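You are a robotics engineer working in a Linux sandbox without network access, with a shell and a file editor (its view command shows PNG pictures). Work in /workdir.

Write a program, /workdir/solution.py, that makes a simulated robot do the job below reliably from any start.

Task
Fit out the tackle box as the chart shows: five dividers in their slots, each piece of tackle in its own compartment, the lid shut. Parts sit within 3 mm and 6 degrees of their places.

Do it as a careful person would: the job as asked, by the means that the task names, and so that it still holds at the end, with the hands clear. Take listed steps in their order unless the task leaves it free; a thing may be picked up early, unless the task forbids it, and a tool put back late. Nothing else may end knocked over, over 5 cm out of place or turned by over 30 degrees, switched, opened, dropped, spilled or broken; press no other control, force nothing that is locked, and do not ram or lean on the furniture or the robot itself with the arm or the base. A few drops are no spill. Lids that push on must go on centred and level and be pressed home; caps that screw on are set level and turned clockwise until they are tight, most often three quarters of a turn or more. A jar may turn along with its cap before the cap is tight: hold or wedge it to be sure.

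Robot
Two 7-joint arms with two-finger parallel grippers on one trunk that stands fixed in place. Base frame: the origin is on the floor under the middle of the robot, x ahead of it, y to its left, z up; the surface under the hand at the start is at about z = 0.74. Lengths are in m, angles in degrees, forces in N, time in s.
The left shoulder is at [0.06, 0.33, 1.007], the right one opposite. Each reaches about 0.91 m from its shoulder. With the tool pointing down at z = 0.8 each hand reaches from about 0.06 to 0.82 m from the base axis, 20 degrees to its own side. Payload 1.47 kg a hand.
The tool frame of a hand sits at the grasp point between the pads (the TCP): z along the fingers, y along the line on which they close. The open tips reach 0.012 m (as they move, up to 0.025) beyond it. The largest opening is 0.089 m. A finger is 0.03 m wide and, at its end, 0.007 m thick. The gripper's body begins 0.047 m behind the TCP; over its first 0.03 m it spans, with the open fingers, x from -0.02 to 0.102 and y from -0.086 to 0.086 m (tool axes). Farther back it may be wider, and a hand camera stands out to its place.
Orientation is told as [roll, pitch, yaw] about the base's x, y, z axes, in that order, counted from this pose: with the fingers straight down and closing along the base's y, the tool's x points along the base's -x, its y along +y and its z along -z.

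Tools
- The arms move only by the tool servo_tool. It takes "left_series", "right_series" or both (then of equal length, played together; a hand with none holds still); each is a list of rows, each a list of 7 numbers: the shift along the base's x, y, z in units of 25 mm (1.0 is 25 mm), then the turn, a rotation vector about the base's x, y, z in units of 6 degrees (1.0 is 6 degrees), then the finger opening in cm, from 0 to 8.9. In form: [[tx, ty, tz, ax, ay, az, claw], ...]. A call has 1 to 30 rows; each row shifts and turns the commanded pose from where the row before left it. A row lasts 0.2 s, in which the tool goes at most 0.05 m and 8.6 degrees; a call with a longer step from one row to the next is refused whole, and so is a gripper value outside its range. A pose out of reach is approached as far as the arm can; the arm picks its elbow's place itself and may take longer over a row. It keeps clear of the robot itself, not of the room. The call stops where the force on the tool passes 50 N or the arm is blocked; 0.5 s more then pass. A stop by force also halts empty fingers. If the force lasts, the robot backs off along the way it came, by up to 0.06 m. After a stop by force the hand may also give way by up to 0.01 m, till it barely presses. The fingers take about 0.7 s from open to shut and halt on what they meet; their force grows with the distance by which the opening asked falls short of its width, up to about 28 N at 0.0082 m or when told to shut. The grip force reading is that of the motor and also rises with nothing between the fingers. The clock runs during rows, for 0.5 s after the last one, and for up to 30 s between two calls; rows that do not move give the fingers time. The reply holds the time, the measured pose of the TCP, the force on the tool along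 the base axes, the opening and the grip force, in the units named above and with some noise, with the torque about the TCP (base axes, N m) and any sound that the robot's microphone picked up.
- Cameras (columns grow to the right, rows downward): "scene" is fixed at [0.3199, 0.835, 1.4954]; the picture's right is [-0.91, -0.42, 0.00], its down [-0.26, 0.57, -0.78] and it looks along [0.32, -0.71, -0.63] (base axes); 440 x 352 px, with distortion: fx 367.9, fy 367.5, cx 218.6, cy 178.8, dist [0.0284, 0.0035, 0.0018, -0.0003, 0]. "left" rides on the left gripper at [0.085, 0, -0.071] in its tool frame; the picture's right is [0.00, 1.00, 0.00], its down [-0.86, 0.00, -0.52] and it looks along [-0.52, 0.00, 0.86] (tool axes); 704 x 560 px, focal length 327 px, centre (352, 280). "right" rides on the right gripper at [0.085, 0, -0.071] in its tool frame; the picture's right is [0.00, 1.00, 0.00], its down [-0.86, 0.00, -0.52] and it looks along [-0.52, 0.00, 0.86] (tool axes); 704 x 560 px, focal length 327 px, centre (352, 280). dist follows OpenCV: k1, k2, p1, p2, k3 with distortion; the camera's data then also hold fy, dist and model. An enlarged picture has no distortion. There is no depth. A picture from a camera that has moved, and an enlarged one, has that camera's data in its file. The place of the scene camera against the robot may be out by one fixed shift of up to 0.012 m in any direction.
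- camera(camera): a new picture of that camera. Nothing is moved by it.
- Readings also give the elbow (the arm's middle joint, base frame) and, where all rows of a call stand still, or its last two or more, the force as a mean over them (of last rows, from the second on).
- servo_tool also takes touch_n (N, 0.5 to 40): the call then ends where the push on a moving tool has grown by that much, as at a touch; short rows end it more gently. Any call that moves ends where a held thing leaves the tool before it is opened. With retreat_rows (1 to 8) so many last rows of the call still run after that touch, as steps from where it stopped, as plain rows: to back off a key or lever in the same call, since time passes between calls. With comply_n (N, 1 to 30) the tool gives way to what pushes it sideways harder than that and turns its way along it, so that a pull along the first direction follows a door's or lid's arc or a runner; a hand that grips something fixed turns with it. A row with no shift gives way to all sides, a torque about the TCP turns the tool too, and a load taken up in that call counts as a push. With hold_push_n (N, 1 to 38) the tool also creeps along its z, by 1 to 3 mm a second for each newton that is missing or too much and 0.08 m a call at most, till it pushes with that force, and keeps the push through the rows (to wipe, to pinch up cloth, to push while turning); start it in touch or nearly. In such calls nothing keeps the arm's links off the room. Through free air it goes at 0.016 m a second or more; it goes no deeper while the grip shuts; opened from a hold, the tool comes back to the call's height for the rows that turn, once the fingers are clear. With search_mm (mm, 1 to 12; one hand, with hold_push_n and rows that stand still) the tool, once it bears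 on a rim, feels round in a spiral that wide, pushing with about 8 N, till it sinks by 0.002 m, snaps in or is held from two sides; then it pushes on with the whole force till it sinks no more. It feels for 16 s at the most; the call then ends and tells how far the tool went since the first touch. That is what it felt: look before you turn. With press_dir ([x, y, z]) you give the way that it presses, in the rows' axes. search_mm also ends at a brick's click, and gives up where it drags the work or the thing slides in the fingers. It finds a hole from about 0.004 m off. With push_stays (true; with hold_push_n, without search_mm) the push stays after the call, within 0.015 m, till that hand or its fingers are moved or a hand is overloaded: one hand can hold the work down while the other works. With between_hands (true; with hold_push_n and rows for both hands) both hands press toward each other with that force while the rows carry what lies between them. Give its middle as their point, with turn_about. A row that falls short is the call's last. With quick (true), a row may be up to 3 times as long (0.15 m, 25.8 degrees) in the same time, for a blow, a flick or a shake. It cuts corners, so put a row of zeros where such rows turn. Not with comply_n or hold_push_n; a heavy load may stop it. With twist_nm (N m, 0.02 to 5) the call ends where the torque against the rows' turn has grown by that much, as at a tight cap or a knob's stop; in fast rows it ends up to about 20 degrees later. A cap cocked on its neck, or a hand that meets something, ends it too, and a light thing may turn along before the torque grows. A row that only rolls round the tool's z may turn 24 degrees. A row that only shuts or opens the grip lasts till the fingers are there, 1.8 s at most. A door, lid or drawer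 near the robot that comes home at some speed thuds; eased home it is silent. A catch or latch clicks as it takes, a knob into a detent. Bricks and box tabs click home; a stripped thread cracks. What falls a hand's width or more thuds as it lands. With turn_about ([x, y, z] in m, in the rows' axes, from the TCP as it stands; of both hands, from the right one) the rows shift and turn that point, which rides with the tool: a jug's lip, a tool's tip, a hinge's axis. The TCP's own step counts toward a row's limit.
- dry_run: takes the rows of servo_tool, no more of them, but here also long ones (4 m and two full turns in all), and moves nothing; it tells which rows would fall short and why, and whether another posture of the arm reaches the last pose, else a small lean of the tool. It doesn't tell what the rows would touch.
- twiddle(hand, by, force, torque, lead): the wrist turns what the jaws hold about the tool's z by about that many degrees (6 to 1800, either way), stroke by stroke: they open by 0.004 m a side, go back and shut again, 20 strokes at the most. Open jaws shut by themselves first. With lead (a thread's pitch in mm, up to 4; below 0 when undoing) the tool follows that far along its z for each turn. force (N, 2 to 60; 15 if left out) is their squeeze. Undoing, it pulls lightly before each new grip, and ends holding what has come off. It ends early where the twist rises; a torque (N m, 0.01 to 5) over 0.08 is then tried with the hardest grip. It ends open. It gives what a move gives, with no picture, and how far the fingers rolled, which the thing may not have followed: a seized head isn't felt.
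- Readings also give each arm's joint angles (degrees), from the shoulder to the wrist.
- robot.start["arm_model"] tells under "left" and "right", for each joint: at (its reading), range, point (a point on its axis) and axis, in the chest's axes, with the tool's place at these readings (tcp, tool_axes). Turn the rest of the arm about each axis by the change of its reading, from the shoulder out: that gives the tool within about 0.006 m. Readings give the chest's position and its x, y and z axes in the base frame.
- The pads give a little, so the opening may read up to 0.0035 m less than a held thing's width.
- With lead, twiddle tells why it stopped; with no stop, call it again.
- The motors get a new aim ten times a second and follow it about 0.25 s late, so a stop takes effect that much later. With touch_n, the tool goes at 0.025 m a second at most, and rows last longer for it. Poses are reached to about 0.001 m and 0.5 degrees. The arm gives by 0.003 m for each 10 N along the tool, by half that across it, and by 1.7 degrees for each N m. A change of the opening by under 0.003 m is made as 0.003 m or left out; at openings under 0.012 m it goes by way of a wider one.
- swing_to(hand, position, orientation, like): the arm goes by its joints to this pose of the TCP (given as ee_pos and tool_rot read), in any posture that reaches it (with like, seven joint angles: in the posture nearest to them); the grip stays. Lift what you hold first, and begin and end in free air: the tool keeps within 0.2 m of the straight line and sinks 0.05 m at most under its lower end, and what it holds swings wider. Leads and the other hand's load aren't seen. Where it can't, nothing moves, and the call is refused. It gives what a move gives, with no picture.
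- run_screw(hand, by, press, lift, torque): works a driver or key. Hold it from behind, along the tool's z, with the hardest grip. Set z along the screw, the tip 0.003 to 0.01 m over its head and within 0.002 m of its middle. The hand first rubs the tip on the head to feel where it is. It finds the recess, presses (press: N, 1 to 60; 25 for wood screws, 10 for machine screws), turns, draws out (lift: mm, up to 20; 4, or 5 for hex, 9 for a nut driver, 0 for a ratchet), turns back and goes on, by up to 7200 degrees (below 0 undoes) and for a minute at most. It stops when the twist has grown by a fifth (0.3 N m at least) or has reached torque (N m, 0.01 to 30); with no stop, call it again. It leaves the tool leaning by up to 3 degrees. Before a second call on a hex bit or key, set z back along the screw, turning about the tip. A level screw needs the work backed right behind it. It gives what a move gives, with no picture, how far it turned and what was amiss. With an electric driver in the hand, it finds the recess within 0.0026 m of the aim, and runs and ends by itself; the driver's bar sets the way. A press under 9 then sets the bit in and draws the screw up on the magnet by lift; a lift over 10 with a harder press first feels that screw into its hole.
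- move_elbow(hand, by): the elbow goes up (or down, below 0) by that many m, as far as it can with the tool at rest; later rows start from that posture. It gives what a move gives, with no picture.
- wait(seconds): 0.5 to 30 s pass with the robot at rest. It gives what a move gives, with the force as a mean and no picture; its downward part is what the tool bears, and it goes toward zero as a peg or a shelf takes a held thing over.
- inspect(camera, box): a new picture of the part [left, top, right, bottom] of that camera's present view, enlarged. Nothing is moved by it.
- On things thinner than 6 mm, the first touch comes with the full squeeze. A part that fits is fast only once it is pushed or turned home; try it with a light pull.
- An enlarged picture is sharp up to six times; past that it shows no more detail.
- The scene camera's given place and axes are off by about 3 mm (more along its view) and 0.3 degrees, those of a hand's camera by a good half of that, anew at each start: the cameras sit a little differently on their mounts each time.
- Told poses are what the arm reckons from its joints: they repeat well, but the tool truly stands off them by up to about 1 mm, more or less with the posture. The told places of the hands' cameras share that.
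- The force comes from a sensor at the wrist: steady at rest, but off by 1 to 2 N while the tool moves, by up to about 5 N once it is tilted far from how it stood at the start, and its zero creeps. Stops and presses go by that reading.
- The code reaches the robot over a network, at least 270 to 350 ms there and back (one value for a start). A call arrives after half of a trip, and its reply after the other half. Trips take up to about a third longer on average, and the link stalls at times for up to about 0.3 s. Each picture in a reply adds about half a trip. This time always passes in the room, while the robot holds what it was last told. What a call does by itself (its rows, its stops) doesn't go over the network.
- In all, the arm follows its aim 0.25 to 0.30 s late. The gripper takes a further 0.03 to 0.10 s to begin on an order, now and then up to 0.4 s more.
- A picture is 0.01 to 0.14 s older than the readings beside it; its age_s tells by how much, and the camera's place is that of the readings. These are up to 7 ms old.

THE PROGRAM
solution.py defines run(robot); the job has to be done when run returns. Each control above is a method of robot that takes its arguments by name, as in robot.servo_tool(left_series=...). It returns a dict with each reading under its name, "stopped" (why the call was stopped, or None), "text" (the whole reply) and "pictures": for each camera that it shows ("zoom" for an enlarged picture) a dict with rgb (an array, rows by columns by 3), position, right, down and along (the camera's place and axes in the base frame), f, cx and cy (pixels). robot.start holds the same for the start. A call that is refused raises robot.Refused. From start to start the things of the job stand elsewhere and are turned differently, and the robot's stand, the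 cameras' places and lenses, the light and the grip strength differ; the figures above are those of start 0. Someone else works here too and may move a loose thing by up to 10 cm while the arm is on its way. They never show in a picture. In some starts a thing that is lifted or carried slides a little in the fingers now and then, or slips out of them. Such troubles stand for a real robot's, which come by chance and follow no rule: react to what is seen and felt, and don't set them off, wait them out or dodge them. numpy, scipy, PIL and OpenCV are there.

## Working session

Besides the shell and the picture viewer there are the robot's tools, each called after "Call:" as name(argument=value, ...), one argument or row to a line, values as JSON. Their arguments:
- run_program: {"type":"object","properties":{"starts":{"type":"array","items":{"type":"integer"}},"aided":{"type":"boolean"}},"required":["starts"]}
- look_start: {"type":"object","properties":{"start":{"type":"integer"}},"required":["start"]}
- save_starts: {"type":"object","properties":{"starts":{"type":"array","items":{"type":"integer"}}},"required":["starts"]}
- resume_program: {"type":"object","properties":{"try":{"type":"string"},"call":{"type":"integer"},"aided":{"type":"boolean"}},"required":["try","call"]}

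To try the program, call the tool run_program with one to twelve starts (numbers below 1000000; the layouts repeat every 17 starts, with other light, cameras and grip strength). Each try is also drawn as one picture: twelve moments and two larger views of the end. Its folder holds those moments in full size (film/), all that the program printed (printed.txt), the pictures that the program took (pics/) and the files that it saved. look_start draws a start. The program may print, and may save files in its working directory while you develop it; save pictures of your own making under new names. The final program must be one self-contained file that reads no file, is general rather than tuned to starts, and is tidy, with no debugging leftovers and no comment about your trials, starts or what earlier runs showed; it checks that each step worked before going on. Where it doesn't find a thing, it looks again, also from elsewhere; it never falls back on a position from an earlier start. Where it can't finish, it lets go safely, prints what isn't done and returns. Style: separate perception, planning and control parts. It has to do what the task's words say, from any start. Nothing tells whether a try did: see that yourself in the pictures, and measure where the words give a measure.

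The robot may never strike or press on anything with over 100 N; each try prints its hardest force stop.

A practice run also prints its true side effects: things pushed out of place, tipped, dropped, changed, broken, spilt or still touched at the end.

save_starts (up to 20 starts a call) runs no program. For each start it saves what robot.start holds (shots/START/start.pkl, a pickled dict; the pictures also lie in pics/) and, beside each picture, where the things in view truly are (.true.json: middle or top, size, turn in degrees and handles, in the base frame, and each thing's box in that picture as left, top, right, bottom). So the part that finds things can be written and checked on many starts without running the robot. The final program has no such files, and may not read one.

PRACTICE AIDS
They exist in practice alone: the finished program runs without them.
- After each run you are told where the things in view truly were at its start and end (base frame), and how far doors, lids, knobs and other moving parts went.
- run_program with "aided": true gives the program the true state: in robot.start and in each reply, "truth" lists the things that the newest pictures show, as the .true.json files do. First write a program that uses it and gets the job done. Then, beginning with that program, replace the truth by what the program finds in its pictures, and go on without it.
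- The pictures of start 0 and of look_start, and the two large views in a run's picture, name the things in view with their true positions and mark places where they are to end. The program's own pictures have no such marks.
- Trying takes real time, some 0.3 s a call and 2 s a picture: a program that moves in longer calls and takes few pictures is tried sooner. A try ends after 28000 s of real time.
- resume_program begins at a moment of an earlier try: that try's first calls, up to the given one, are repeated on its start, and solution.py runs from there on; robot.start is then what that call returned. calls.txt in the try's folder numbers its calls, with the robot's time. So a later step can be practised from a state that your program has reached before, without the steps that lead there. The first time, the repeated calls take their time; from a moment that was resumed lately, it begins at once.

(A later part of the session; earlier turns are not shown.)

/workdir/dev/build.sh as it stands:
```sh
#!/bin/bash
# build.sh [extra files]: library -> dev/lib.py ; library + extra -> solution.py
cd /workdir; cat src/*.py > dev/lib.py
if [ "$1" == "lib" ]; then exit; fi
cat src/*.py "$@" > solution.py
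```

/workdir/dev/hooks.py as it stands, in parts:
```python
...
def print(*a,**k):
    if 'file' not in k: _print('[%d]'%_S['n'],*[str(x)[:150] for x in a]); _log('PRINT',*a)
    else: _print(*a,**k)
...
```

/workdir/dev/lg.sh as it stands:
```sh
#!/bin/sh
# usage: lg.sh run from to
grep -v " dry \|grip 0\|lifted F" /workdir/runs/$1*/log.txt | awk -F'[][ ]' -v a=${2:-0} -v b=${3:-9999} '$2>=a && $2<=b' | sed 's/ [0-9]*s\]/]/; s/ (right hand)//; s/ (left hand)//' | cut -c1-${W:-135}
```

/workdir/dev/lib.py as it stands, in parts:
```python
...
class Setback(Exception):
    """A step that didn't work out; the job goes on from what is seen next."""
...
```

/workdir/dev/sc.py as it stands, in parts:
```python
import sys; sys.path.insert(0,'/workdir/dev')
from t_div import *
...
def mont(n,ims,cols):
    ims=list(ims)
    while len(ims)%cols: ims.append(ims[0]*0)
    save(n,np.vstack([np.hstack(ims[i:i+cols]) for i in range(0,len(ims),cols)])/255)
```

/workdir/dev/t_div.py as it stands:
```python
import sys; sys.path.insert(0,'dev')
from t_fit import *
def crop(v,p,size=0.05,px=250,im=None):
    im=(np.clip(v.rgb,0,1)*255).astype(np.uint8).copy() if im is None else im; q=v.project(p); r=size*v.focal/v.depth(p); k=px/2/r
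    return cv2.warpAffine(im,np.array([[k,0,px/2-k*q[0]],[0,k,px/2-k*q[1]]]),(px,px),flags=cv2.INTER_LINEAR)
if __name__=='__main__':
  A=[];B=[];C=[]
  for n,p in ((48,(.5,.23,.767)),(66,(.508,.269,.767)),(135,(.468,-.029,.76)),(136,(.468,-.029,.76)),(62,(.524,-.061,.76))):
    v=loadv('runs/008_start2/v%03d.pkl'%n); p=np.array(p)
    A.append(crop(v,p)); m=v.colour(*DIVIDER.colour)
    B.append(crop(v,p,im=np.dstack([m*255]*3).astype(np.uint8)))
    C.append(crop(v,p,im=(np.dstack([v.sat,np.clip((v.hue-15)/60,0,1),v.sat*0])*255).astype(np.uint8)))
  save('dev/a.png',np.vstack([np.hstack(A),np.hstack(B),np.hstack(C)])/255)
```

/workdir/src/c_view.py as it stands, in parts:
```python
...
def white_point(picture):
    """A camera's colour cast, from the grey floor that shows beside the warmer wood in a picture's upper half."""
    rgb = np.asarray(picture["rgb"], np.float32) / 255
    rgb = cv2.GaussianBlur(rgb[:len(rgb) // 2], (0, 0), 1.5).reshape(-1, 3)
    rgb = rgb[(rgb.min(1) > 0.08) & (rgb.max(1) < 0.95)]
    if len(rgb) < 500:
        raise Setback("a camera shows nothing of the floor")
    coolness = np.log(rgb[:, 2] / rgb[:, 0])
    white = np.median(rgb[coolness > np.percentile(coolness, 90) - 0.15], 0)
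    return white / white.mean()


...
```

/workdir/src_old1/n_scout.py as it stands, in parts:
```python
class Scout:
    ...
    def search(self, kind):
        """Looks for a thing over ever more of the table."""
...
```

```bash
cd /workdir; python3 - <<'E'
import sys; sys.path.insert(0,'/workdir/dev'); from ed import *
sub('src/c_view.py','''    if len(rgb) < 500:
        raise Setback("a camera shows nothing of the floor")
''','''    if len(rgb) < 500:
        return np.ones(3, np.float32)
''')
E
dev/build.sh lib; cat > dev/t_light.py <<'E'
from sc import *
import pickle,os
R=[]
def stats(f):
    im=cv2.imread(f)[:,:,::-1].astype(np.float32)/255; b=cv2.GaussianBlur(im,(0,0),2); h,s,v=cv2.split(cv2.cvtColor(b,cv2.COLOR_RGB2HSV))
    wood=(h>5)&(h<45)&(s>.25)&(v>.12); w=np.median(b[:400][wood[:400]],0)
    g=im.mean(2); noise=np.median(np.abs(g-cv2.GaussianBlur(g,(0,0),1.5))[wood])/w.mean()
    g1,g2=[np.hypot(*np.gradient(cv2.GaussianBlur(g,(0,0),k))) for k in (.5,2)]; top=g2>np.percentile(g2,99)
    return np.log(w[0]/w[1]),np.log(w[2]/w[1]),w.mean(),(im.max(2)>.99).mean(),noise*100,np.mean(g1[top]/g2[top])
for d in sorted(glob.glob('/workdir/shots/*'))+sorted(glob.glob('/workdir/runs/03[1-8]_start*')):
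    for side in ('left','right'):
        f=d+'/pics/000_%s.png'%side
        if os.path.exists(f): R.append((d.split('/')[-1],side[0],*stats(f)))
A=np.array([r[2:] for r in R]); names='R/G B/G level clip noise sharp'.split()
ran=np.array(['start' in r[0] for r in R])
for i,n in enumerate(names):
    o=np.argsort(A[:,i]); print(n,'pct',np.percentile(A[~ran,i],[5,50,95]).round(2),'ran range',A[ran,i].min().round(2),A[ran,i].max().round(2))
    print('  low ',' '.join('%s%s %.2f'%(R[k][0],R[k][1],A[k,i]) for k in o[:6])); print('  high',' '.join('%s%s %.2f'%(R[k][0],R[k][1],A[k,i]) for k in o[::-1][:6]))
E
python3 dev/t_light.py
```

```text
R/G pct [0.22 0.29 0.35] ran range 0.22 0.42
  low  16l 0.21 9l 0.21 295r 0.21 207r 0.21 285l 0.22 204l 0.22
  high 038_start133l 0.42 246l 0.40 231r 0.38 220r 0.37 038_start134l 0.37 033_start33l 0.36
B/G pct [-0.4  -0.33 -0.26] ran range -0.46 -0.27
  low  289l -0.50 032_start26l -0.46 245l -0.44 15l -0.43 035_start15l -0.43 037_start115l -0.43
  high 285l -0.14 16r -0.24 288r -0.25 267r -0.25 288l -0.25 290l -0.25
level pct [0.29 0.35 0.43] ran range 0.26 0.48
  low  037_start115l 0.26 200r 0.27 038_start135l 0.27 295l 0.27 230r 0.28 243r 0.28
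  high 285l 0.59 250r 0.52 205r 0.51 038_start133l 0.48 207l 0.48 220l 0.47
clip pct [0.   0.   0.01] ran range 0.0 0.09
  low  038_start130l 0.00 216l 0.00 221r 0.00 219l 0.00 032_start26r 0.00 222l 0.00
  high 205r 0.13 038_start133l 0.09 220l 0.08 250r 0.06 217l 0.02 214l 0.02
noise pct [0.86 1.44 2.16] ran range 0.7 2.67
  low  239l 0.60 207l 0.70 036_start37l 0.70 274l 0.73 218l 0.74 260l 0.75
  high 038_start130l 2.67 035_start15l 2.65 15l 2.65 268l 2.63 270l 2.57 295l 2.55
sharp pct [1.59 1.8  2.04] ran range 1.48 2.12
  low  031_start23r 1.48 273r 1.55 280r 1.55 297r 1.56 207r 1.56 1r 1.56
  high 257l 2.23 207l 2.12 031_start23l 2.12 13l 2.12 031_start24l 2.11 299l 2.10
```

```bash
cd /workdir; cat > dev/t_w4.py <<'E'
from sc import *
ks=[(285,'left'),(250,'right'),(205,'right'),(220,'left'),(246,'left'),(289,'left'),(200,'right'),(273,'right')]
mont('dev/a.png',[cv2.resize(cv2.imread('shots/%d/pics/000_%s.png'%k)[:,:,::-1],(352,280)) for k in ks],4)
E
python3 dev/t_w4.py; dev/build.sh dev/hooks.py; W=170 dev/lg.sh 038_start122 555 610
```

```text
[556] in_hand True err -0,-2,7 yaw 0 tilt 7/21 moved 0.0mm 0.0deg gap 0.0176
[557] let go 475,62,774 y102 l8 drop 9 F [0.7, -0.2, 1.7]
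[565] inspect True float m0.77 err -1,1,-1 yaw -0 tilt 7/19 OFF 1,4 y1 [562, 565]
[571]   reply ["stopped in row 8: the force on the tool changed by as much as was asked; the commanded pose now lies on the row's l
[573] PRINT drag float True 1 476,46,837 y102 l0 5s
[580] inspect True float m0.76 err -1,1,-1 yaw -0 tilt 7/19 OFF 2,4 y0 [576, 580]
[586]   reply ["stopped in row 8: the force on the tool changed by as much as was asked; the commanded pose now lies on the row's l
[588] PRINT drag float True 1 475,46,837 y-78 l0 5s
[594] inspect True float m0.76 err -1,-0,-1 yaw -1 tilt 7/19 OFF 1,4 y-0 [591, 594]
[600] inspect True leader spool m0.89 err 0,1,0 yaw 0 tilt 28/28  [597, 600]
[601] choose leader spool 1s right 633,-305,783 y-179 l8 open 60/42.0 -> 484,-36,778 y-168 l13 drop 0 shift 0
[603] confirm True m0.90 err 0,1,0 yaw 0 tilt 28/28
[608] picked gap 0.042
```

View /workdir/dev/a.png

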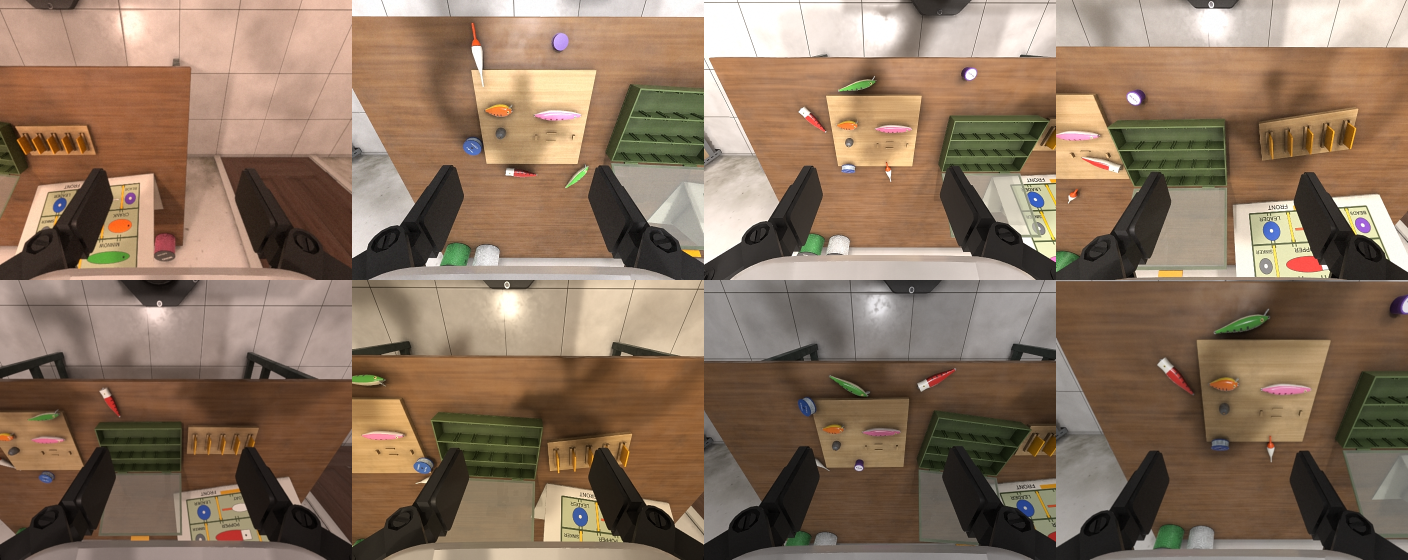

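```bash
cd /workdir; cat > dev/drags.py <<'E'
import re,glob,sys
for r in sorted(sum((glob.glob('/workdir/runs/%s*/log.txt'%a) for a in sys.argv[1:]),[])):
    last={};pend=None
    for l in open(r):
        m=re.search(r'inspect True (.*?) m\d.*OFF (\S+) y(\S+)',l)
        if m:
            if pend and pend[0]==m[1]: print(r.split('/')[3][:3],r.split('start')[1][:-8],pend[0][:6],pend[1],'->',m[2],m[3] if m[1] not in('bead tub','leader spool') else '',pend[2],end=' | '); pend=None
            last[m[1]]=m[2]+(' '+m[3] if m[1] not in('bead tub','leader spool') else '')
        m=re.search(r'drag (.*?) True 1 \S+ (\S+ \S+)',l)
        if m: pend=(m[1],last.get(m[1]),m[2])
E
python3 dev/drags.py 037 038; sed -n '/^def crest_of/,/^def plan_drags/p' src/l_moves.py; grep -n "^FLOAT" -A5 src/b_models.py; sed -n '/def move/,/def grip/p' src/m_control.py
```

```text
037 102 float -1,-6 -1 -> -1,-5 0 y86 l0 | 037 108 pencil 1,5 -1 -> 0,2 -1 y77 l0 | 037 115 crank -3,-2 7 -> 0,-0 1 y82 l0 | 038 120 pencil 3,1 -1 -> 0,0 1 y-1 l0 | 038 120 bead t -4,-2 -> -3,-1  y-0 l15 | 038 120 bead t -3,-1 -> 1,-2  y0 l0 | 038 122 minnow 1,-1 -6 -> -1,-1 -0 y58 l0 | 038 122 pencil 1,3 -1 -> -1,1 1 y102 l0 | 038 122 bead t 4,2 -> 0,-1  y-0 l0 | 038 122 float 1,4 1 -> 2,4 0 y102 l0 | 038 122 float 2,4 0 -> 1,4 -0 y-78 l0 | 038 127 bead t 11,-0 -> 1,0  y-0 l0 | 038 128 minnow 4,-2 -3 -> 1,-1 0 y-11 l15 | 038 128 bead t -2,-2 -> 0,-0  y0 l15 | 038 129 minnow 2,2 -2 -> 1,1 -1 y-1 l1 | 038 129 float -3,-1 -1 -> -2,1 -0 y89 l0 | 038 130 minnow 3,-1 -2 -> 1,1 0 y-3 l15 | 038 130 pencil 2,1 0 -> 0,2 1 y-3 l0 | 038 134 pencil 2,3 0 -> 1,1 0 y-21 l0 | 038 135 minnow 0,-3 -2 -> 1,-1 -0 y91 l0 | def crest_of(thing):
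    """The middle of a thing's top."""
    points = thing.pose.apply(thing.kind.points)
    top = points[:, 2].max()
    return np.array([*points[points[:, 2] > top - 0.001, :2].mean(0), top])


def open_places(reach, thing, scene):
    """Costs and poses near by to which a thing can be drawn; those in which it can be gripped are the cheap ones.

    A long thing rolls when it is drawn sideways, so it is rather turned or drawn nearly along its length.
    """
    kind, pose, box = thing.kind, thing.pose, scene.box
    near, is_long = nearby(scene.obstacles(thing), pose.p, 0.3), kind.form == "long"
    ways = (20, -20, 160, -160, 0, 180, 90, -90) if is_long else range(0, 360, 45)
    goals = [(150 * length + 8 * (is_long and abs(way) == 90), pose.shifted(length * spin(pose.yaw + way)[:, 0]))
             for way, length in product(ways, (0.012, 0.025, 0.04))]
    if scene.is_over_box(pose.p):
        aligned = pose.turned(UP * wrap(box.yaw + 90 - pose.yaw, 180)) if is_long else pose
        inward = -wrap(box.local(pose.p)[0], LANE_PITCH)
        goals += [(150 * abs(along), aligned.shifted(box.R @ [inward, along, 0]))
                  for along in (0, -0.005, 0.005, -0.012, 0.012)]
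    else:
        goals = [goal for goal in goals if scene.room(np.array([2 * goal[1].p - pose.p]))[0] > 0.01]
        goals += [(abs(angle) / 15, pose.turned_about(crest_of(thing), UP * angle))
                  for angle in (-18, 18, -35, 35) if is_long]
    heights = pose.apply(kind.rough_skin)[:, 2]
    upper = kind.rough_skin[heights > heights.min() + 0.002]
    margin = min(clearance(pose.apply(upper), near), 0) - 0.001
    good = 0
    for cost, goal in sorted(goals, key=lambda goal: goal[0]):
        if good < 6 and (goal.apart(pose)[0] > 0.003 or goal.apart(pose)[1] > 5) and all(
                is_clear(step.apply(upper), near, margin) for step in slide_between(pose, goal)):
            ease = next(plan_grasps(reach, Sighting(kind, goal), near), None)
            good += ease is not None
            yield min(cost + ease[0], 24) if ease else 32 - cost, goal


def plan_drags(reach, thing, goals, obstacles):
244:FLOAT = Kind("float", "long", (spindle({27: 1.3, 10: 4.8, -2: 7.5, -10: 8.8, -15: 8.8, -22: 6, -26: 2}),
245-                               spindle({50: 1.3, 20: 1.3}), spindle({-20: 2, -50: 2})),
246-             ((6, 20), (0.58, 1), (0.2, 1)),
247-             (Hold(0.0055, -0.002), Hold(0.0055, -0.009, 0, 0.5), Hold(0.0055, 0.004, 1, 4), Hold(0.0035, 0.013, 1, 8)),
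248-             coloured=0.18, mark=-0.026, pitch=7.0)
249-SINKER = Kind("sinker", "round", (drum({-11.5: 9, -3: 11.15, 1: 10.4, 6: 8, 11: 3.5}),),
    def move(self, *goals, gap=None, step=0.04, **options):
        poses = self.reach.sweep(self.pose, self.wound_yaw, goals, step, min(7.5, step * 400))
        return self.play(poses, [self.asked_gap if gap is None else gap] * len(poses), **options)

    def grip(self, gap):
```

Call:
run_program(
  starts=[133,285,205,250,289,200,246,220],
  aided=true,
)

```text
start 133: the program ran to its end; ended at 971 s after 474 calls; force stops 0; side effects: none; picture: runs/044_start133/film.png
truly, at the start (base frame, m): tackle box middle [0.541, 0.023, 0.758], turned -83.0 degrees; yellow divider middle [0.538, 0.349, 0.767], turned -96.0 degrees; yellow divider middle [0.534, 0.309, 0.767], turned -96.0 degrees; yellow divider middle [0.53, 0.269, 0.767], turned -96.0 degrees; yellow divider middle [0.526, 0.229, 0.767], turned -96.0 degrees; yellow divider middle [0.522, 0.19, 0.767], turned -96.0 degrees; green minnow lure middle [0.621, -0.241, 0.76], turned 101.0 degrees; pink pencil lure middle [0.49, -0.235, 0.76], turned -90.0 degrees; orange crank lure middle [0.48, -0.354, 0.76], turned -90.0 degrees; red popper lure middle [0.372, -0.103, 0.748], turned 8.0 degrees; bell sinker middle [0.533, -0.355, 0.763], turned -90.0 degrees; purple bead tub middle [0.656, -0.33, 0.751], turned 122.0 degrees; white float middle [0.471, -0.47, 0.748], turned 83.0 degrees; blue leader spool middle [0.691, -0.153, 0.748], turned -3.0 degrees; tackle board middle [0.515, -0.285, 0.75], turned -90.0 degrees; tackle box lid middle [0.675, 0.038, 0.847], turned to 125.0 degrees (shut 0.0, open 125.0)
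truly, at the end (base frame, m): tackle box middle [0.537, 0.016, 0.758], turned -83.0 degrees; yellow divider middle [0.474, 0.084, 0.759], turned -83.0 degrees; yellow divider middle [0.533, 0.054, 0.759], turned -82.0 degrees; yellow divider middle [0.591, 0.023, 0.759], turned 97.0 degrees; yellow divider middle [0.489, -0.028, 0.759], turned -83.0 degrees; yellow divider middle [0.546, -0.059, 0.759], turned -83.0 degrees; green minnow lure middle [0.582, 0.079, 0.752], turned -84.0 degrees; pink pencil lure middle [0.599, -0.034, 0.752], turned -82.0 degrees; orange crank lure middle [0.527, 0.095, 0.752], turned -81.0 degrees; red popper lure middle [0.54, -0.002, 0.752], turned -84.0 degrees; purple bead tub middle [0.471, 0.105, 0.755], turned 99.0 degrees; white float middle [0.481, 0.027, 0.752], turned -83.0 degrees; blue leader spool middle [0.494, -0.066, 0.752], turned 93.0 degrees; tackle board middle [0.515, -0.285, 0.75], turned -90.0 degrees; divider board middle [0.529, 0.259, 0.75], turned -97.0 degrees
truly, parts that move: tackle box lid turns from 0 (shut) to 125 (open) degrees: 125 at the start, -0 to 125 on the way, -0 at the end
[196] drag minnow True 1 583,93,838 y8 l0 9s
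[369] drag bead tub True 1 471,104,842 y0 l0 7s
END min -2,-0,1 y-1 t0 | pen 1,0,1 y1 t0 | cra -0,4,1 y2 t0 | pop 1,1,1 y-1 t0 | bea -1,1,1 t0 | flo -0,-1,0 y0 t19 | lea 1,-0,1 t0 lid [-0.0]
[474] The tackle box is fitted out and shut.
calls 474 t 970.7 real 589

start 285: the program ran to its end; ended at 1016 s after 486 calls; force stops 0; side effects: none; picture: runs/044_start285/film.png
truly, at the start (base frame, m): tackle box middle [0.635, 0.069, 0.758], turned -99.0 degrees; yellow divider middle [0.624, 0.396, 0.767], turned -89.0 degrees; yellow divider middle [0.624, 0.356, 0.767], turned -89.0 degrees; yellow divider middle [0.625, 0.316, 0.767], turned -89.0 degrees; yellow divider middle [0.625, 0.276, 0.767], turned -89.0 degrees; yellow divider middle [0.626, 0.236, 0.767], turned -89.0 degrees; green minnow lure middle [0.473, -0.232, 0.748], turned -120.0 degrees; pink pencil lure middle [0.588, -0.162, 0.76], turned -89.0 degrees; orange crank lure middle [0.579, -0.281, 0.76], turned -89.0 degrees; red popper lure middle [0.456, -0.044, 0.748], turned 119.0 degrees; bell sinker middle [0.632, -0.282, 0.763], turned -89.0 degrees; purple bead tub middle [0.702, -0.225, 0.763], turned -108.0 degrees; white float middle [0.709, -0.352, 0.748], turned -145.0 degrees; blue leader spool middle [0.518, -0.334, 0.758], turned 172.0 degrees; tackle board middle [0.613, -0.212, 0.75], turned -89.0 degrees
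truly, at the end (base frame, m): tackle box middle [0.638, 0.067, 0.758], turned -99.0 degrees; yellow divider middle [0.596, 0.15, 0.759], turned -99.0 degrees; yellow divider middle [0.644, 0.105, 0.759], turned -99.0 degrees; yellow divider middle [0.692, 0.059, 0.759], turned 81.0 degrees; yellow divider middle [0.579, 0.038, 0.759], turned -99.0 degrees; yellow divider middle [0.626, -0.007, 0.759], turned -99.0 degrees; green minnow lure middle [0.699, 0.117, 0.752], turned -96.0 degrees; pink pencil lure middle [0.682, 0.003, 0.752], turned -100.0 degrees; orange crank lure middle [0.649, 0.143, 0.752], turned -97.0 degrees; red popper lure middle [0.636, 0.05, 0.752], turned -100.0 degrees; bell sinker middle [0.623, -0.027, 0.755], turned -176.0 degrees; purple bead tub middle [0.598, 0.17, 0.755], turned 9.0 degrees; white float middle [0.588, 0.094, 0.752], turned -99.0 degrees; blue leader spool middle [0.573, 0.001, 0.752], turned -110.0 degrees; divider board middle [0.625, 0.313, 0.75], turned -90.0 degrees; tackle board middle [0.613, -0.212, 0.75], turned -89.0 degrees
truly, parts that move: tackle box lid turns from 0 (shut) to 125 (open) degrees: 125 at the start, -0 to 125 on the way, -0 at the end
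[351] drag bead tub True 1 588,165,849 y-180 l0 4s
[370] Setback: the fingers missed the bead tub.
[384] drag bead tub True 1 596,170,844 y180 l0 6s
END min -2,2,1 y3 t0 | pen -1,1,1 y-1 t0 | cra -1,1,1 y2 t0 | pop 1,2,1 y-1 t0 | sin -0,-0,0 t0 | bea -2,1,1 t0 | flo 0,0,0 y0 t19 | lea 0,1,1 t0 lid []
[486] The tackle box is fitted out and shut.
calls 486 t 1015.6 real 628

start 205: the program ran to its end; ended at 1116 s after 555 calls; force stops 0; side effects: none; picture: runs/044_start205/film.png
truly, at the start (base frame, m): tackle box middle [0.592, -0.021, 0.758], turned -90.0 degrees; yellow divider middle [0.565, 0.3, 0.767], turned -90.0 degrees; yellow divider middle [0.565, 0.26, 0.767], turned -90.0 degrees; yellow divider middle [0.565, 0.22, 0.767], turned -90.0 degrees; yellow divider middle [0.565, 0.18, 0.767], turned -90.0 degrees; yellow divider middle [0.565, 0.14, 0.767], turned -90.0 degrees; green minnow lure middle [0.432, -0.373, 0.748], turned -76.0 degrees; pink pencil lure middle [0.54, -0.285, 0.76], turned -90.0 degrees; orange crank lure middle [0.53, -0.404, 0.76], turned -90.0 degrees; red popper lure middle [0.522, -0.494, 0.748], turned 38.0 degrees; bell sinker middle [0.583, -0.405, 0.763], turned -90.0 degrees; purple bead tub middle [0.405, -0.122, 0.751], turned -123.0 degrees; white float middle [0.703, -0.292, 0.749], turned -170.0 degrees; blue leader spool middle [0.68, -0.417, 0.758], turned 121.0 degrees; tackle board middle [0.565, -0.335, 0.75], turned -90.0 degrees; tackle box lid middle [0.727, -0.021, 0.847], turned to 125.0 degrees (shut 0.0, open 125.0)
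truly, at the end (base frame, m): tackle box middle [0.589, -0.021, 0.758], turned -90.0 degrees; yellow divider middle [0.536, 0.055, 0.759], turned -91.0 degrees; yellow divider middle [0.59, 0.017, 0.759], turned -90.0 degrees; yellow divider middle [0.644, -0.021, 0.759], turned 90.0 degrees; yellow divider middle [0.535, -0.058, 0.759], turned -90.0 degrees; yellow divider middle [0.589, -0.096, 0.759], turned -91.0 degrees; green minnow lure middle [0.644, 0.038, 0.752], turned -89.0 degrees; pink pencil lure middle [0.645, -0.076, 0.752], turned -91.0 degrees; orange crank lure middle [0.59, 0.057, 0.752], turned -90.0 degrees; red popper lure middle [0.589, -0.039, 0.753], turned -90.0 degrees; bell sinker middle [0.589, -0.116, 0.755], turned -45.0 degrees; purple bead tub middle [0.536, 0.075, 0.755], turned -172.0 degrees; white float middle [0.535, -0.001, 0.752], turned -92.0 degrees; blue leader spool middle [0.534, -0.095, 0.752], turned 125.0 degrees; tackle board middle [0.565, -0.335, 0.75], turned -90.0 degrees; divider board middle [0.565, 0.222, 0.75], turned -90.0 degrees
truly, parts that move: tackle box lid turns from 0 (shut) to 125 (open) degrees: 125 at the start, -0 to 125 on the way, -0 at the end
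[53] Setback: the divider slipped out.
[59] Setback: no way to take the divider was found.
[65] Setback: no way to take the divider was found.
[71] Setback: no way to take the divider was found.
[77] Setback: no way to take the divider was found.
[88] Setback: the divider has moved.
[102] drag divider True 2 526,123,832 y180 l0 6s
[120] set down divider 460,-20,758
[291] Setback: the crank slipped out.
[305] drag crank True 1 592,55,836 y134 l0 7s
[327] Setback: the popper slipped out.
[489] set down minnow 458,-20,748
[532] Setback: the lid is out of reach.
END min 1,2,1 y1 t0 | pen 2,2,1 y-1 t0 | cra 1,2,1 y0 t0 | pop 0,1,2 y0 t139 | sin 0,-0,0 t0 | bea 1,1,1 t0 | flo 0,1,0 y-2 t19 | lea -1,2,1 t0 lid []
[555] The tackle box is fitted out and shut.
calls 555 t 1115.8 real 667

start 250: the program ran to its end; ended at 1070 s after 522 calls; force stops 0; side effects: none; picture: runs/044_start250/film.png
truly, at the start (base frame, m): tackle box middle [0.57, 0.017, 0.758], turned -93.0 degrees; yellow divider middle [0.566, 0.338, 0.767], turned -92.0 degrees; yellow divider middle [0.564, 0.298, 0.767], turned -92.0 degrees; yellow divider middle [0.563, 0.258, 0.767], turned -92.0 degrees; yellow divider middle [0.561, 0.218, 0.767], turned -92.0 degrees; yellow divider middle [0.56, 0.178, 0.767], turned -92.0 degrees; green minnow lure middle [0.723, -0.165, 0.748], turned -32.0 degrees; pink pencil lure middle [0.54, -0.235, 0.76], turned -90.0 degrees; orange crank lure middle [0.53, -0.354, 0.76], turned -90.0 degrees; red popper lure middle [0.709, -0.313, 0.748], turned 81.0 degrees; bell sinker middle [0.583, -0.355, 0.763], turned -90.0 degrees; purple bead tub middle [0.411, -0.241, 0.751], turned 105.0 degrees; white float middle [0.434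, -0.383, 0.751], turned -175.0 degrees; blue leader spool middle [0.624, -0.426, 0.748], turned 40.0 degrees; tackle board middle [0.565, -0.285, 0.75], turned -90.0 degrees; tackle box lid middle [0.705, 0.01, 0.847], turned to 125.0 degrees (shut 0.0, open 125.0)
truly, at the end (base frame, m): tackle box middle [0.565, 0.019, 0.758], turned -93.0 degrees; yellow divider middle [0.515, 0.097, 0.759], turned -93.0 degrees; yellow divider middle [0.567, 0.056, 0.759], turned -93.0 degrees; yellow divider middle [0.619, 0.015, 0.759], turned 87.0 degrees; yellow divider middle [0.509, -0.016, 0.759], turned -93.0 degrees; yellow divider middle [0.561, -0.057, 0.759], turned -93.0 degrees; green minnow lure middle [0.622, 0.073, 0.752], turned -93.0 degrees; pink pencil lure middle [0.618, -0.04, 0.752], turned -93.0 degrees; orange crank lure middle [0.569, 0.095, 0.752], turned -97.0 degrees; red popper lure middle [0.563, 0.0, 0.752], turned -94.0 degrees; purple bead tub middle [0.516, 0.115, 0.755], turned -109.0 degrees; white float middle [0.512, 0.041, 0.752], turned -92.0 degrees; blue leader spool middle [0.507, -0.055, 0.752], turned -67.0 degrees; tackle board middle [0.565, -0.285, 0.75], turned -90.0 degrees; divider board middle [0.563, 0.259, 0.75], turned -92.0 degrees
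truly, parts that move: tackle box lid turns from 0 (shut) to 125 (open) degrees: 125 at the start, -0 to 125 on the way, -0 at the end
[262] Setback: the popper slipped out.
[406] set down bead tub 430,20,752
[426] set down bead tub 431,21,755
[444] Setback: the bead tub slipped out.
[483] drag bead tub True 1 512,116,842 y-0 l0 7s
END min 0,-0,1 y0 t0 | pen 2,1,1 y0 t0 | cra 0,0,1 y-4 t0 | pop -1,-0,1 y-1 t180 | sin 0,-2,0 t0 | bea 0,-2,1 t0 | flo -0,0,0 y1 t19 | lea -0,-1,1 t0 lid [-0.0]
[522] The tackle box is fitted out and shut.
calls 522 t 1069.7 real 634

start 289: the program ran to its end; ended at 1051 s after 527 calls; force stops 0; side effects: none; picture: runs/044_start289/film.png
truly, at the start (base frame, m): tackle box middle [0.63, 0.005, 0.758], turned -94.0 degrees; yellow divider middle [0.643, 0.327, 0.767], turned -82.0 degrees; yellow divider middle [0.648, 0.287, 0.767], turned -82.0 degrees; yellow divider middle [0.654, 0.248, 0.767], turned -82.0 degrees; yellow divider middle [0.659, 0.208, 0.767], turned -82.0 degrees; yellow divider middle [0.665, 0.169, 0.767], turned -82.0 degrees; green minnow lure middle [0.466, -0.227, 0.749], turned -89.0 degrees; pink pencil lure middle [0.59, -0.235, 0.76], turned -90.0 degrees; orange crank lure middle [0.58, -0.354, 0.76], turned -90.0 degrees; red popper lure middle [0.588, -0.42, 0.748], turned -178.0 degrees; bell sinker middle [0.633, -0.355, 0.763], turned -90.0 degrees; purple bead tub middle [0.515, -0.374, 0.763], turned 89.0 degrees; white float middle [0.76, -0.193, 0.748], turned 115.0 degrees; blue leader spool middle [0.687, -0.174, 0.76], turned 151.0 degrees; divider board middle [0.654, 0.248, 0.75], turned -82.0 degrees; tackle box lid middle [0.765, -0.005, 0.847],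 turned to 125.0 degrees (shut 0.0, open 125.0)
truly, at the end (base frame, m): tackle box middle [0.627, 0.004, 0.758], turned -94.0 degrees; yellow divider middle [0.58, 0.084, 0.759], turned -94.0 degrees; yellow divider middle [0.631, 0.042, 0.759], turned -94.0 degrees; yellow divider middle [0.681, 0.001, 0.759], turned 86.0 degrees; yellow divider middle [0.571, -0.029, 0.759], turned -94.0 degrees; yellow divider middle [0.622, -0.071, 0.759], turned 86.0 degrees; green minnow lure middle [0.686, 0.058, 0.753], turned -94.0 degrees; pink pencil lure middle [0.678, -0.055, 0.752], turned -94.0 degrees; orange crank lure middle [0.632, 0.081, 0.752], turned -94.0 degrees; red popper lure middle [0.625, -0.014, 0.752], turned -94.0 degrees; purple bead tub middle [0.582, 0.102, 0.755], turned 72.0 degrees; white float middle [0.572, 0.027, 0.752], turned -94.0 degrees; blue leader spool middle [0.568, -0.067, 0.752], turned 57.0 degrees; tackle board middle [0.615, -0.285, 0.75], turned -90.0 degrees; divider board middle [0.654, 0.247, 0.75], turned -82.0 degrees
truly, parts that move: tackle box lid turns from 0 (shut) to 125 (open) degrees: 125 at the start, -0 to 125 on the way, -0 at the end
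[167] Setback: the minnow slipped out.
[210] Setback: the pencil slipped out.
[248] drag pencil True 1 676,-60,837 y-3 l0 5s
[327] drag popper True 1 626,3,837 y-94 l0 7s
[342] drag popper True 1 626,3,837 y86 l0 8s
[447] drag float True 1 574,15,838 y86 l0 6s
[461] drag float True 1 574,15,838 y-94 l0 6s
END min 1,1,2 y0 t90 | pen 1,2,1 y0 t0 | cra -0,1,1 y0 t0 | pop -1,1,1 y0 t0 | bea 2,-0,1 t0 | flo -2,0,0 y0 t19 | lea 0,1,1 t0 lid [-0.0]
[527] The tackle box is fitted out and shut.
calls 527 t 1051.1 real 622

start 200: the program ran to its end; ended at 1075 s after 511 calls; force stops 0; side effects: none; picture: runs/044_start200/film.png
truly, at the start (base frame, m): tackle box middle [0.635, 0.07, 0.758], turned -99.0 degrees; yellow divider middle [0.624, 0.396, 0.767], turned -89.0 degrees; yellow divider middle [0.624, 0.356, 0.767], turned -89.0 degrees; yellow divider middle [0.625, 0.316, 0.767], turned -89.0 degrees; yellow divider middle [0.625, 0.276, 0.767], turned -89.0 degrees; yellow divider middle [0.625, 0.236, 0.767], turned -89.0 degrees; green minnow lure middle [0.473, -0.232, 0.748], turned -120.0 degrees; pink pencil lure middle [0.588, -0.162, 0.76], turned -89.0 degrees; orange crank lure middle [0.579, -0.281, 0.76], turned -89.0 degrees; red popper lure middle [0.456, -0.044, 0.748], turned 119.0 degrees; bell sinker middle [0.632, -0.281, 0.763], turned -89.0 degrees; purple bead tub middle [0.702, -0.224, 0.763], turned -108.0 degrees; white float middle [0.709, -0.352, 0.748], turned -145.0 degrees; blue leader spool middle [0.518, -0.333, 0.758], turned 172.0 degrees; tackle board middle [0.614, -0.212, 0.75], turned -89.0 degrees; divider board middle [0.625, 0.316, 0.75], turned -89.0 degrees
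truly, at the end (base frame, m): tackle box middle [0.632, 0.067, 0.758], turned -98.0 degrees; yellow divider middle [0.59, 0.149, 0.759], turned -99.0 degrees; yellow divider middle [0.637, 0.104, 0.759], turned -98.0 degrees; yellow divider middle [0.686, 0.059, 0.759], turned 81.0 degrees; yellow divider middle [0.573, 0.037, 0.759], turned -98.0 degrees; yellow divider middle [0.621, -0.008, 0.759], turned -99.0 degrees; green minnow lure middle [0.694, 0.115, 0.752], turned -103.0 degrees; pink pencil lure middle [0.677, 0.002, 0.752], turned -98.0 degrees; orange crank lure middle [0.643, 0.142, 0.752], turned -99.0 degrees; red popper lure middle [0.63, 0.048, 0.752], turned -100.0 degrees; purple bead tub middle [0.591, 0.167, 0.755], turned -110.0 degrees; white float middle [0.579, 0.093, 0.752], turned -101.0 degrees; blue leader spool middle [0.567, -0.001, 0.752], turned 72.0 degrees; divider board middle [0.625, 0.315, 0.75], turned -90.0 degrees; tackle board middle [0.614, -0.212, 0.75], turned -89.0 degrees
truly, parts that move: tackle box lid turns from 0 (shut) to 125 (open) degrees: 125 at the start, -0 to 125 on the way, -0 at the end
[222] drag pencil True 1 674,-1,836 y-9 l0 5s
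[359] Setback: the fingers missed the bead tub.
END min 1,-1,1 y-5 t0 | pen -0,-1,1 y0 t0 | cra 0,-0,1 y-1 t0 | pop 1,-0,1 y-2 t0 | bea -1,-2,1 t0 | flo -2,-0,0 y-3 t54 | lea -1,-0,1 t0 lid [-0.0]
[511] The tackle box is fitted out and shut.
calls 511 t 1074.8 real 646

start 246: the program ran to its end; ended at 989 s after 499 calls; force stops 0; side effects: none; picture: runs/044_start246/film.png
truly, at the start (base frame, m): tackle box middle [0.623, -0.016, 0.758], turned -89.0 degrees; yellow divider middle [0.603, 0.299, 0.767], turned -91.0 degrees; yellow divider middle [0.603, 0.259, 0.767], turned -91.0 degrees; yellow divider middle [0.603, 0.219, 0.767], turned -91.0 degrees; yellow divider middle [0.602, 0.179, 0.767], turned -91.0 degrees; yellow divider middle [0.602, 0.139, 0.767], turned -91.0 degrees; green minnow lure middle [0.513, -0.265, 0.76], turned -79.0 degrees; pink pencil lure middle [0.59, -0.285, 0.76], turned -90.0 degrees; orange crank lure middle [0.58, -0.404, 0.76], turned -90.0 degrees; red popper lure middle [0.479, -0.083, 0.748], turned 19.0 degrees; bell sinker middle [0.633, -0.405, 0.763], turned -90.0 degrees; purple bead tub middle [0.463, -0.46, 0.751], turned 123.0 degrees; white float middle [0.697, -0.477, 0.748], turned -146.0 degrees; blue leader spool middle [0.764, -0.367, 0.748], turned 70.0 degrees; tackle board middle [0.615, -0.335, 0.75], turned -90.0 degrees; divider board middle [0.603, 0.219, 0.75], turned -91.0 degrees
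truly, at the end (base frame, m): tackle box middle [0.619, -0.017, 0.758], turned -88.0 degrees; yellow divider middle [0.563, 0.057, 0.759], turned -88.0 degrees; yellow divider middle [0.618, 0.021, 0.759], turned -88.0 degrees; yellow divider middle [0.674, -0.015, 0.759], turned 92.0 degrees; yellow divider middle [0.567, -0.056, 0.759], turned -88.0 degrees; yellow divider middle [0.622, -0.092, 0.759], turned 92.0 degrees; green minnow lure middle [0.671, 0.043, 0.752], turned -89.0 degrees; pink pencil lure middle [0.677, -0.07, 0.752], turned -91.0 degrees; orange crank lure middle [0.617, 0.06, 0.752], turned -89.0 degrees; red popper lure middle [0.62, -0.037, 0.752], turned -87.0 degrees; purple bead tub middle [0.563, 0.076, 0.755], turned 82.0 degrees; white float middle [0.564, 0.005, 0.752], turned -88.0 degrees; blue leader spool middle [0.569, -0.094, 0.752], turned 85.0 degrees; tackle board middle [0.615, -0.335, 0.75], turned -90.0 degrees; divider board middle [0.602, 0.212, 0.75], turned -91.0 degrees
truly, parts that move: tackle box lid turns from 0 (shut) to 125 (open) degrees: 125 at the start, -0 to 125 on the way, -0 at the end
[186] drag minnow True 1 669,56,837 y2 l15 6s
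[202] drag minnow True 1 663,61,839 y-45 l21 8s
[315] Setback: the sinker slipped out.
[420] drag float True 1 564,-12,838 y-88 l0 7s
[435] drag float True 1 564,-12,837 y92 l0 8s
END min 0,1,1 y-1 t0 | pen 2,2,1 y-3 t0 | cra 1,1,1 y-1 t0 | pop 0,-1,1 y1 t0 | sin -0,1,0 t0 | bea 1,-0,1 t0 | flo -0,5,0 y0 t19 | lea 1,1,1 t0 lid [-0.0]
[499] The tackle box is fitted out and shut.
calls 499 t 989.3 real 599

start 220: the program ran to its end; ended at 1187 s after 615 calls; force stops 0; side effects: none; picture: runs/044_start220/film.png
truly, at the start (base frame, m): tackle box middle [0.593, -0.033, 0.758], turned -89.0 degrees; yellow divider middle [0.534, 0.339, 0.767], turned -80.0 degrees; yellow divider middle [0.54, 0.299, 0.767], turned -80.0 degrees; yellow divider middle [0.547, 0.26, 0.767], turned -80.0 degrees; yellow divider middle [0.554, 0.22, 0.767], turned -80.0 degrees; yellow divider middle [0.561, 0.181, 0.767], turned -80.0 degrees; green minnow lure middle [0.689, -0.442, 0.748], turned 4.0 degrees; pink pencil lure middle [0.54, -0.235, 0.76], turned -90.0 degrees; orange crank lure middle [0.53, -0.354, 0.76], turned -90.0 degrees; red popper lure middle [0.615, -0.212, 0.762], turned -117.0 degrees; bell sinker middle [0.583, -0.355, 0.763], turned -90.0 degrees; purple bead tub middle [0.459, -0.088, 0.751], turned 39.0 degrees; white float middle [0.749, -0.36, 0.748], turned 135.0 degrees; blue leader spool middle [0.459, -0.374, 0.76], turned -92.0 degrees; divider board middle [0.547, 0.26, 0.75], turned -80.0 degrees; tackle box lid middle [0.727, -0.03, 0.847], turned to 125.0 degrees (shut 0.0, open 125.0)
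truly, at the end (base frame, m): tackle box middle [0.58, -0.031, 0.758], turned -87.0 degrees; yellow divider middle [0.522, 0.041, 0.759], turned -88.0 degrees; yellow divider middle [0.578, 0.006, 0.759], turned -86.0 degrees; yellow divider middle [0.634, -0.028, 0.759], turned 94.0 degrees; yellow divider middle [0.528, -0.072, 0.759], turned -87.0 degrees; yellow divider middle [0.584, -0.107, 0.759], turned -87.0 degrees; green minnow lure middle [0.63, 0.028, 0.752], turned -86.0 degrees; pink pencil lure middle [0.638, -0.084, 0.752], turned -85.0 degrees; orange crank lure middle [0.576, 0.046, 0.752], turned -85.0 degrees; red popper lure middle [0.581, -0.049, 0.752], turned -86.0 degrees; purple bead tub middle [0.522, 0.063, 0.755], turned 34.0 degrees; white float middle [0.525, -0.016, 0.752], turned -87.0 degrees; blue leader spool middle [0.53, -0.11, 0.752], turned -151.0 degrees; tackle board middle [0.565, -0.285, 0.75], turned -90.0 degrees; divider board middle [0.547, 0.262, 0.75], turned -80.0 degrees
truly, parts that move: tackle box lid turns from 0 (shut) to 125 (open) degrees: 125 at the start, -0 to 125 on the way, -0 at the end
[42] Setback: the chart couldn't be read.
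[124] Setback: the divider has moved.
[162] Setback: the divider didn't go in.
[166] set down divider 460,-21,757
[238] Setback: the divider has moved.
[384] drag crank True 1 574,49,837 y93 l0 6s
[487] drag bead tub True 1 514,69,848 y-0 l15 7s
[506] Setback: the fingers missed the bead tub.
[520] drag bead tub True 1 513,65,847 y-0 l0 5s
END min -1,-1,1 y1 t0 | pen 1,1,1 y2 t0 | cra 0,1,1 y2 t0 | pop 0,1,1 y1 t0 | sin 0,-0,0 t0 | bea 1,2,1 t0 | flo -0,-1,0 y0 t19 | lea -0,-0,1 t0 lid [-0.0]
[615] The tackle box is fitted out and shut.
calls 615 t 1186.5 real 674
```

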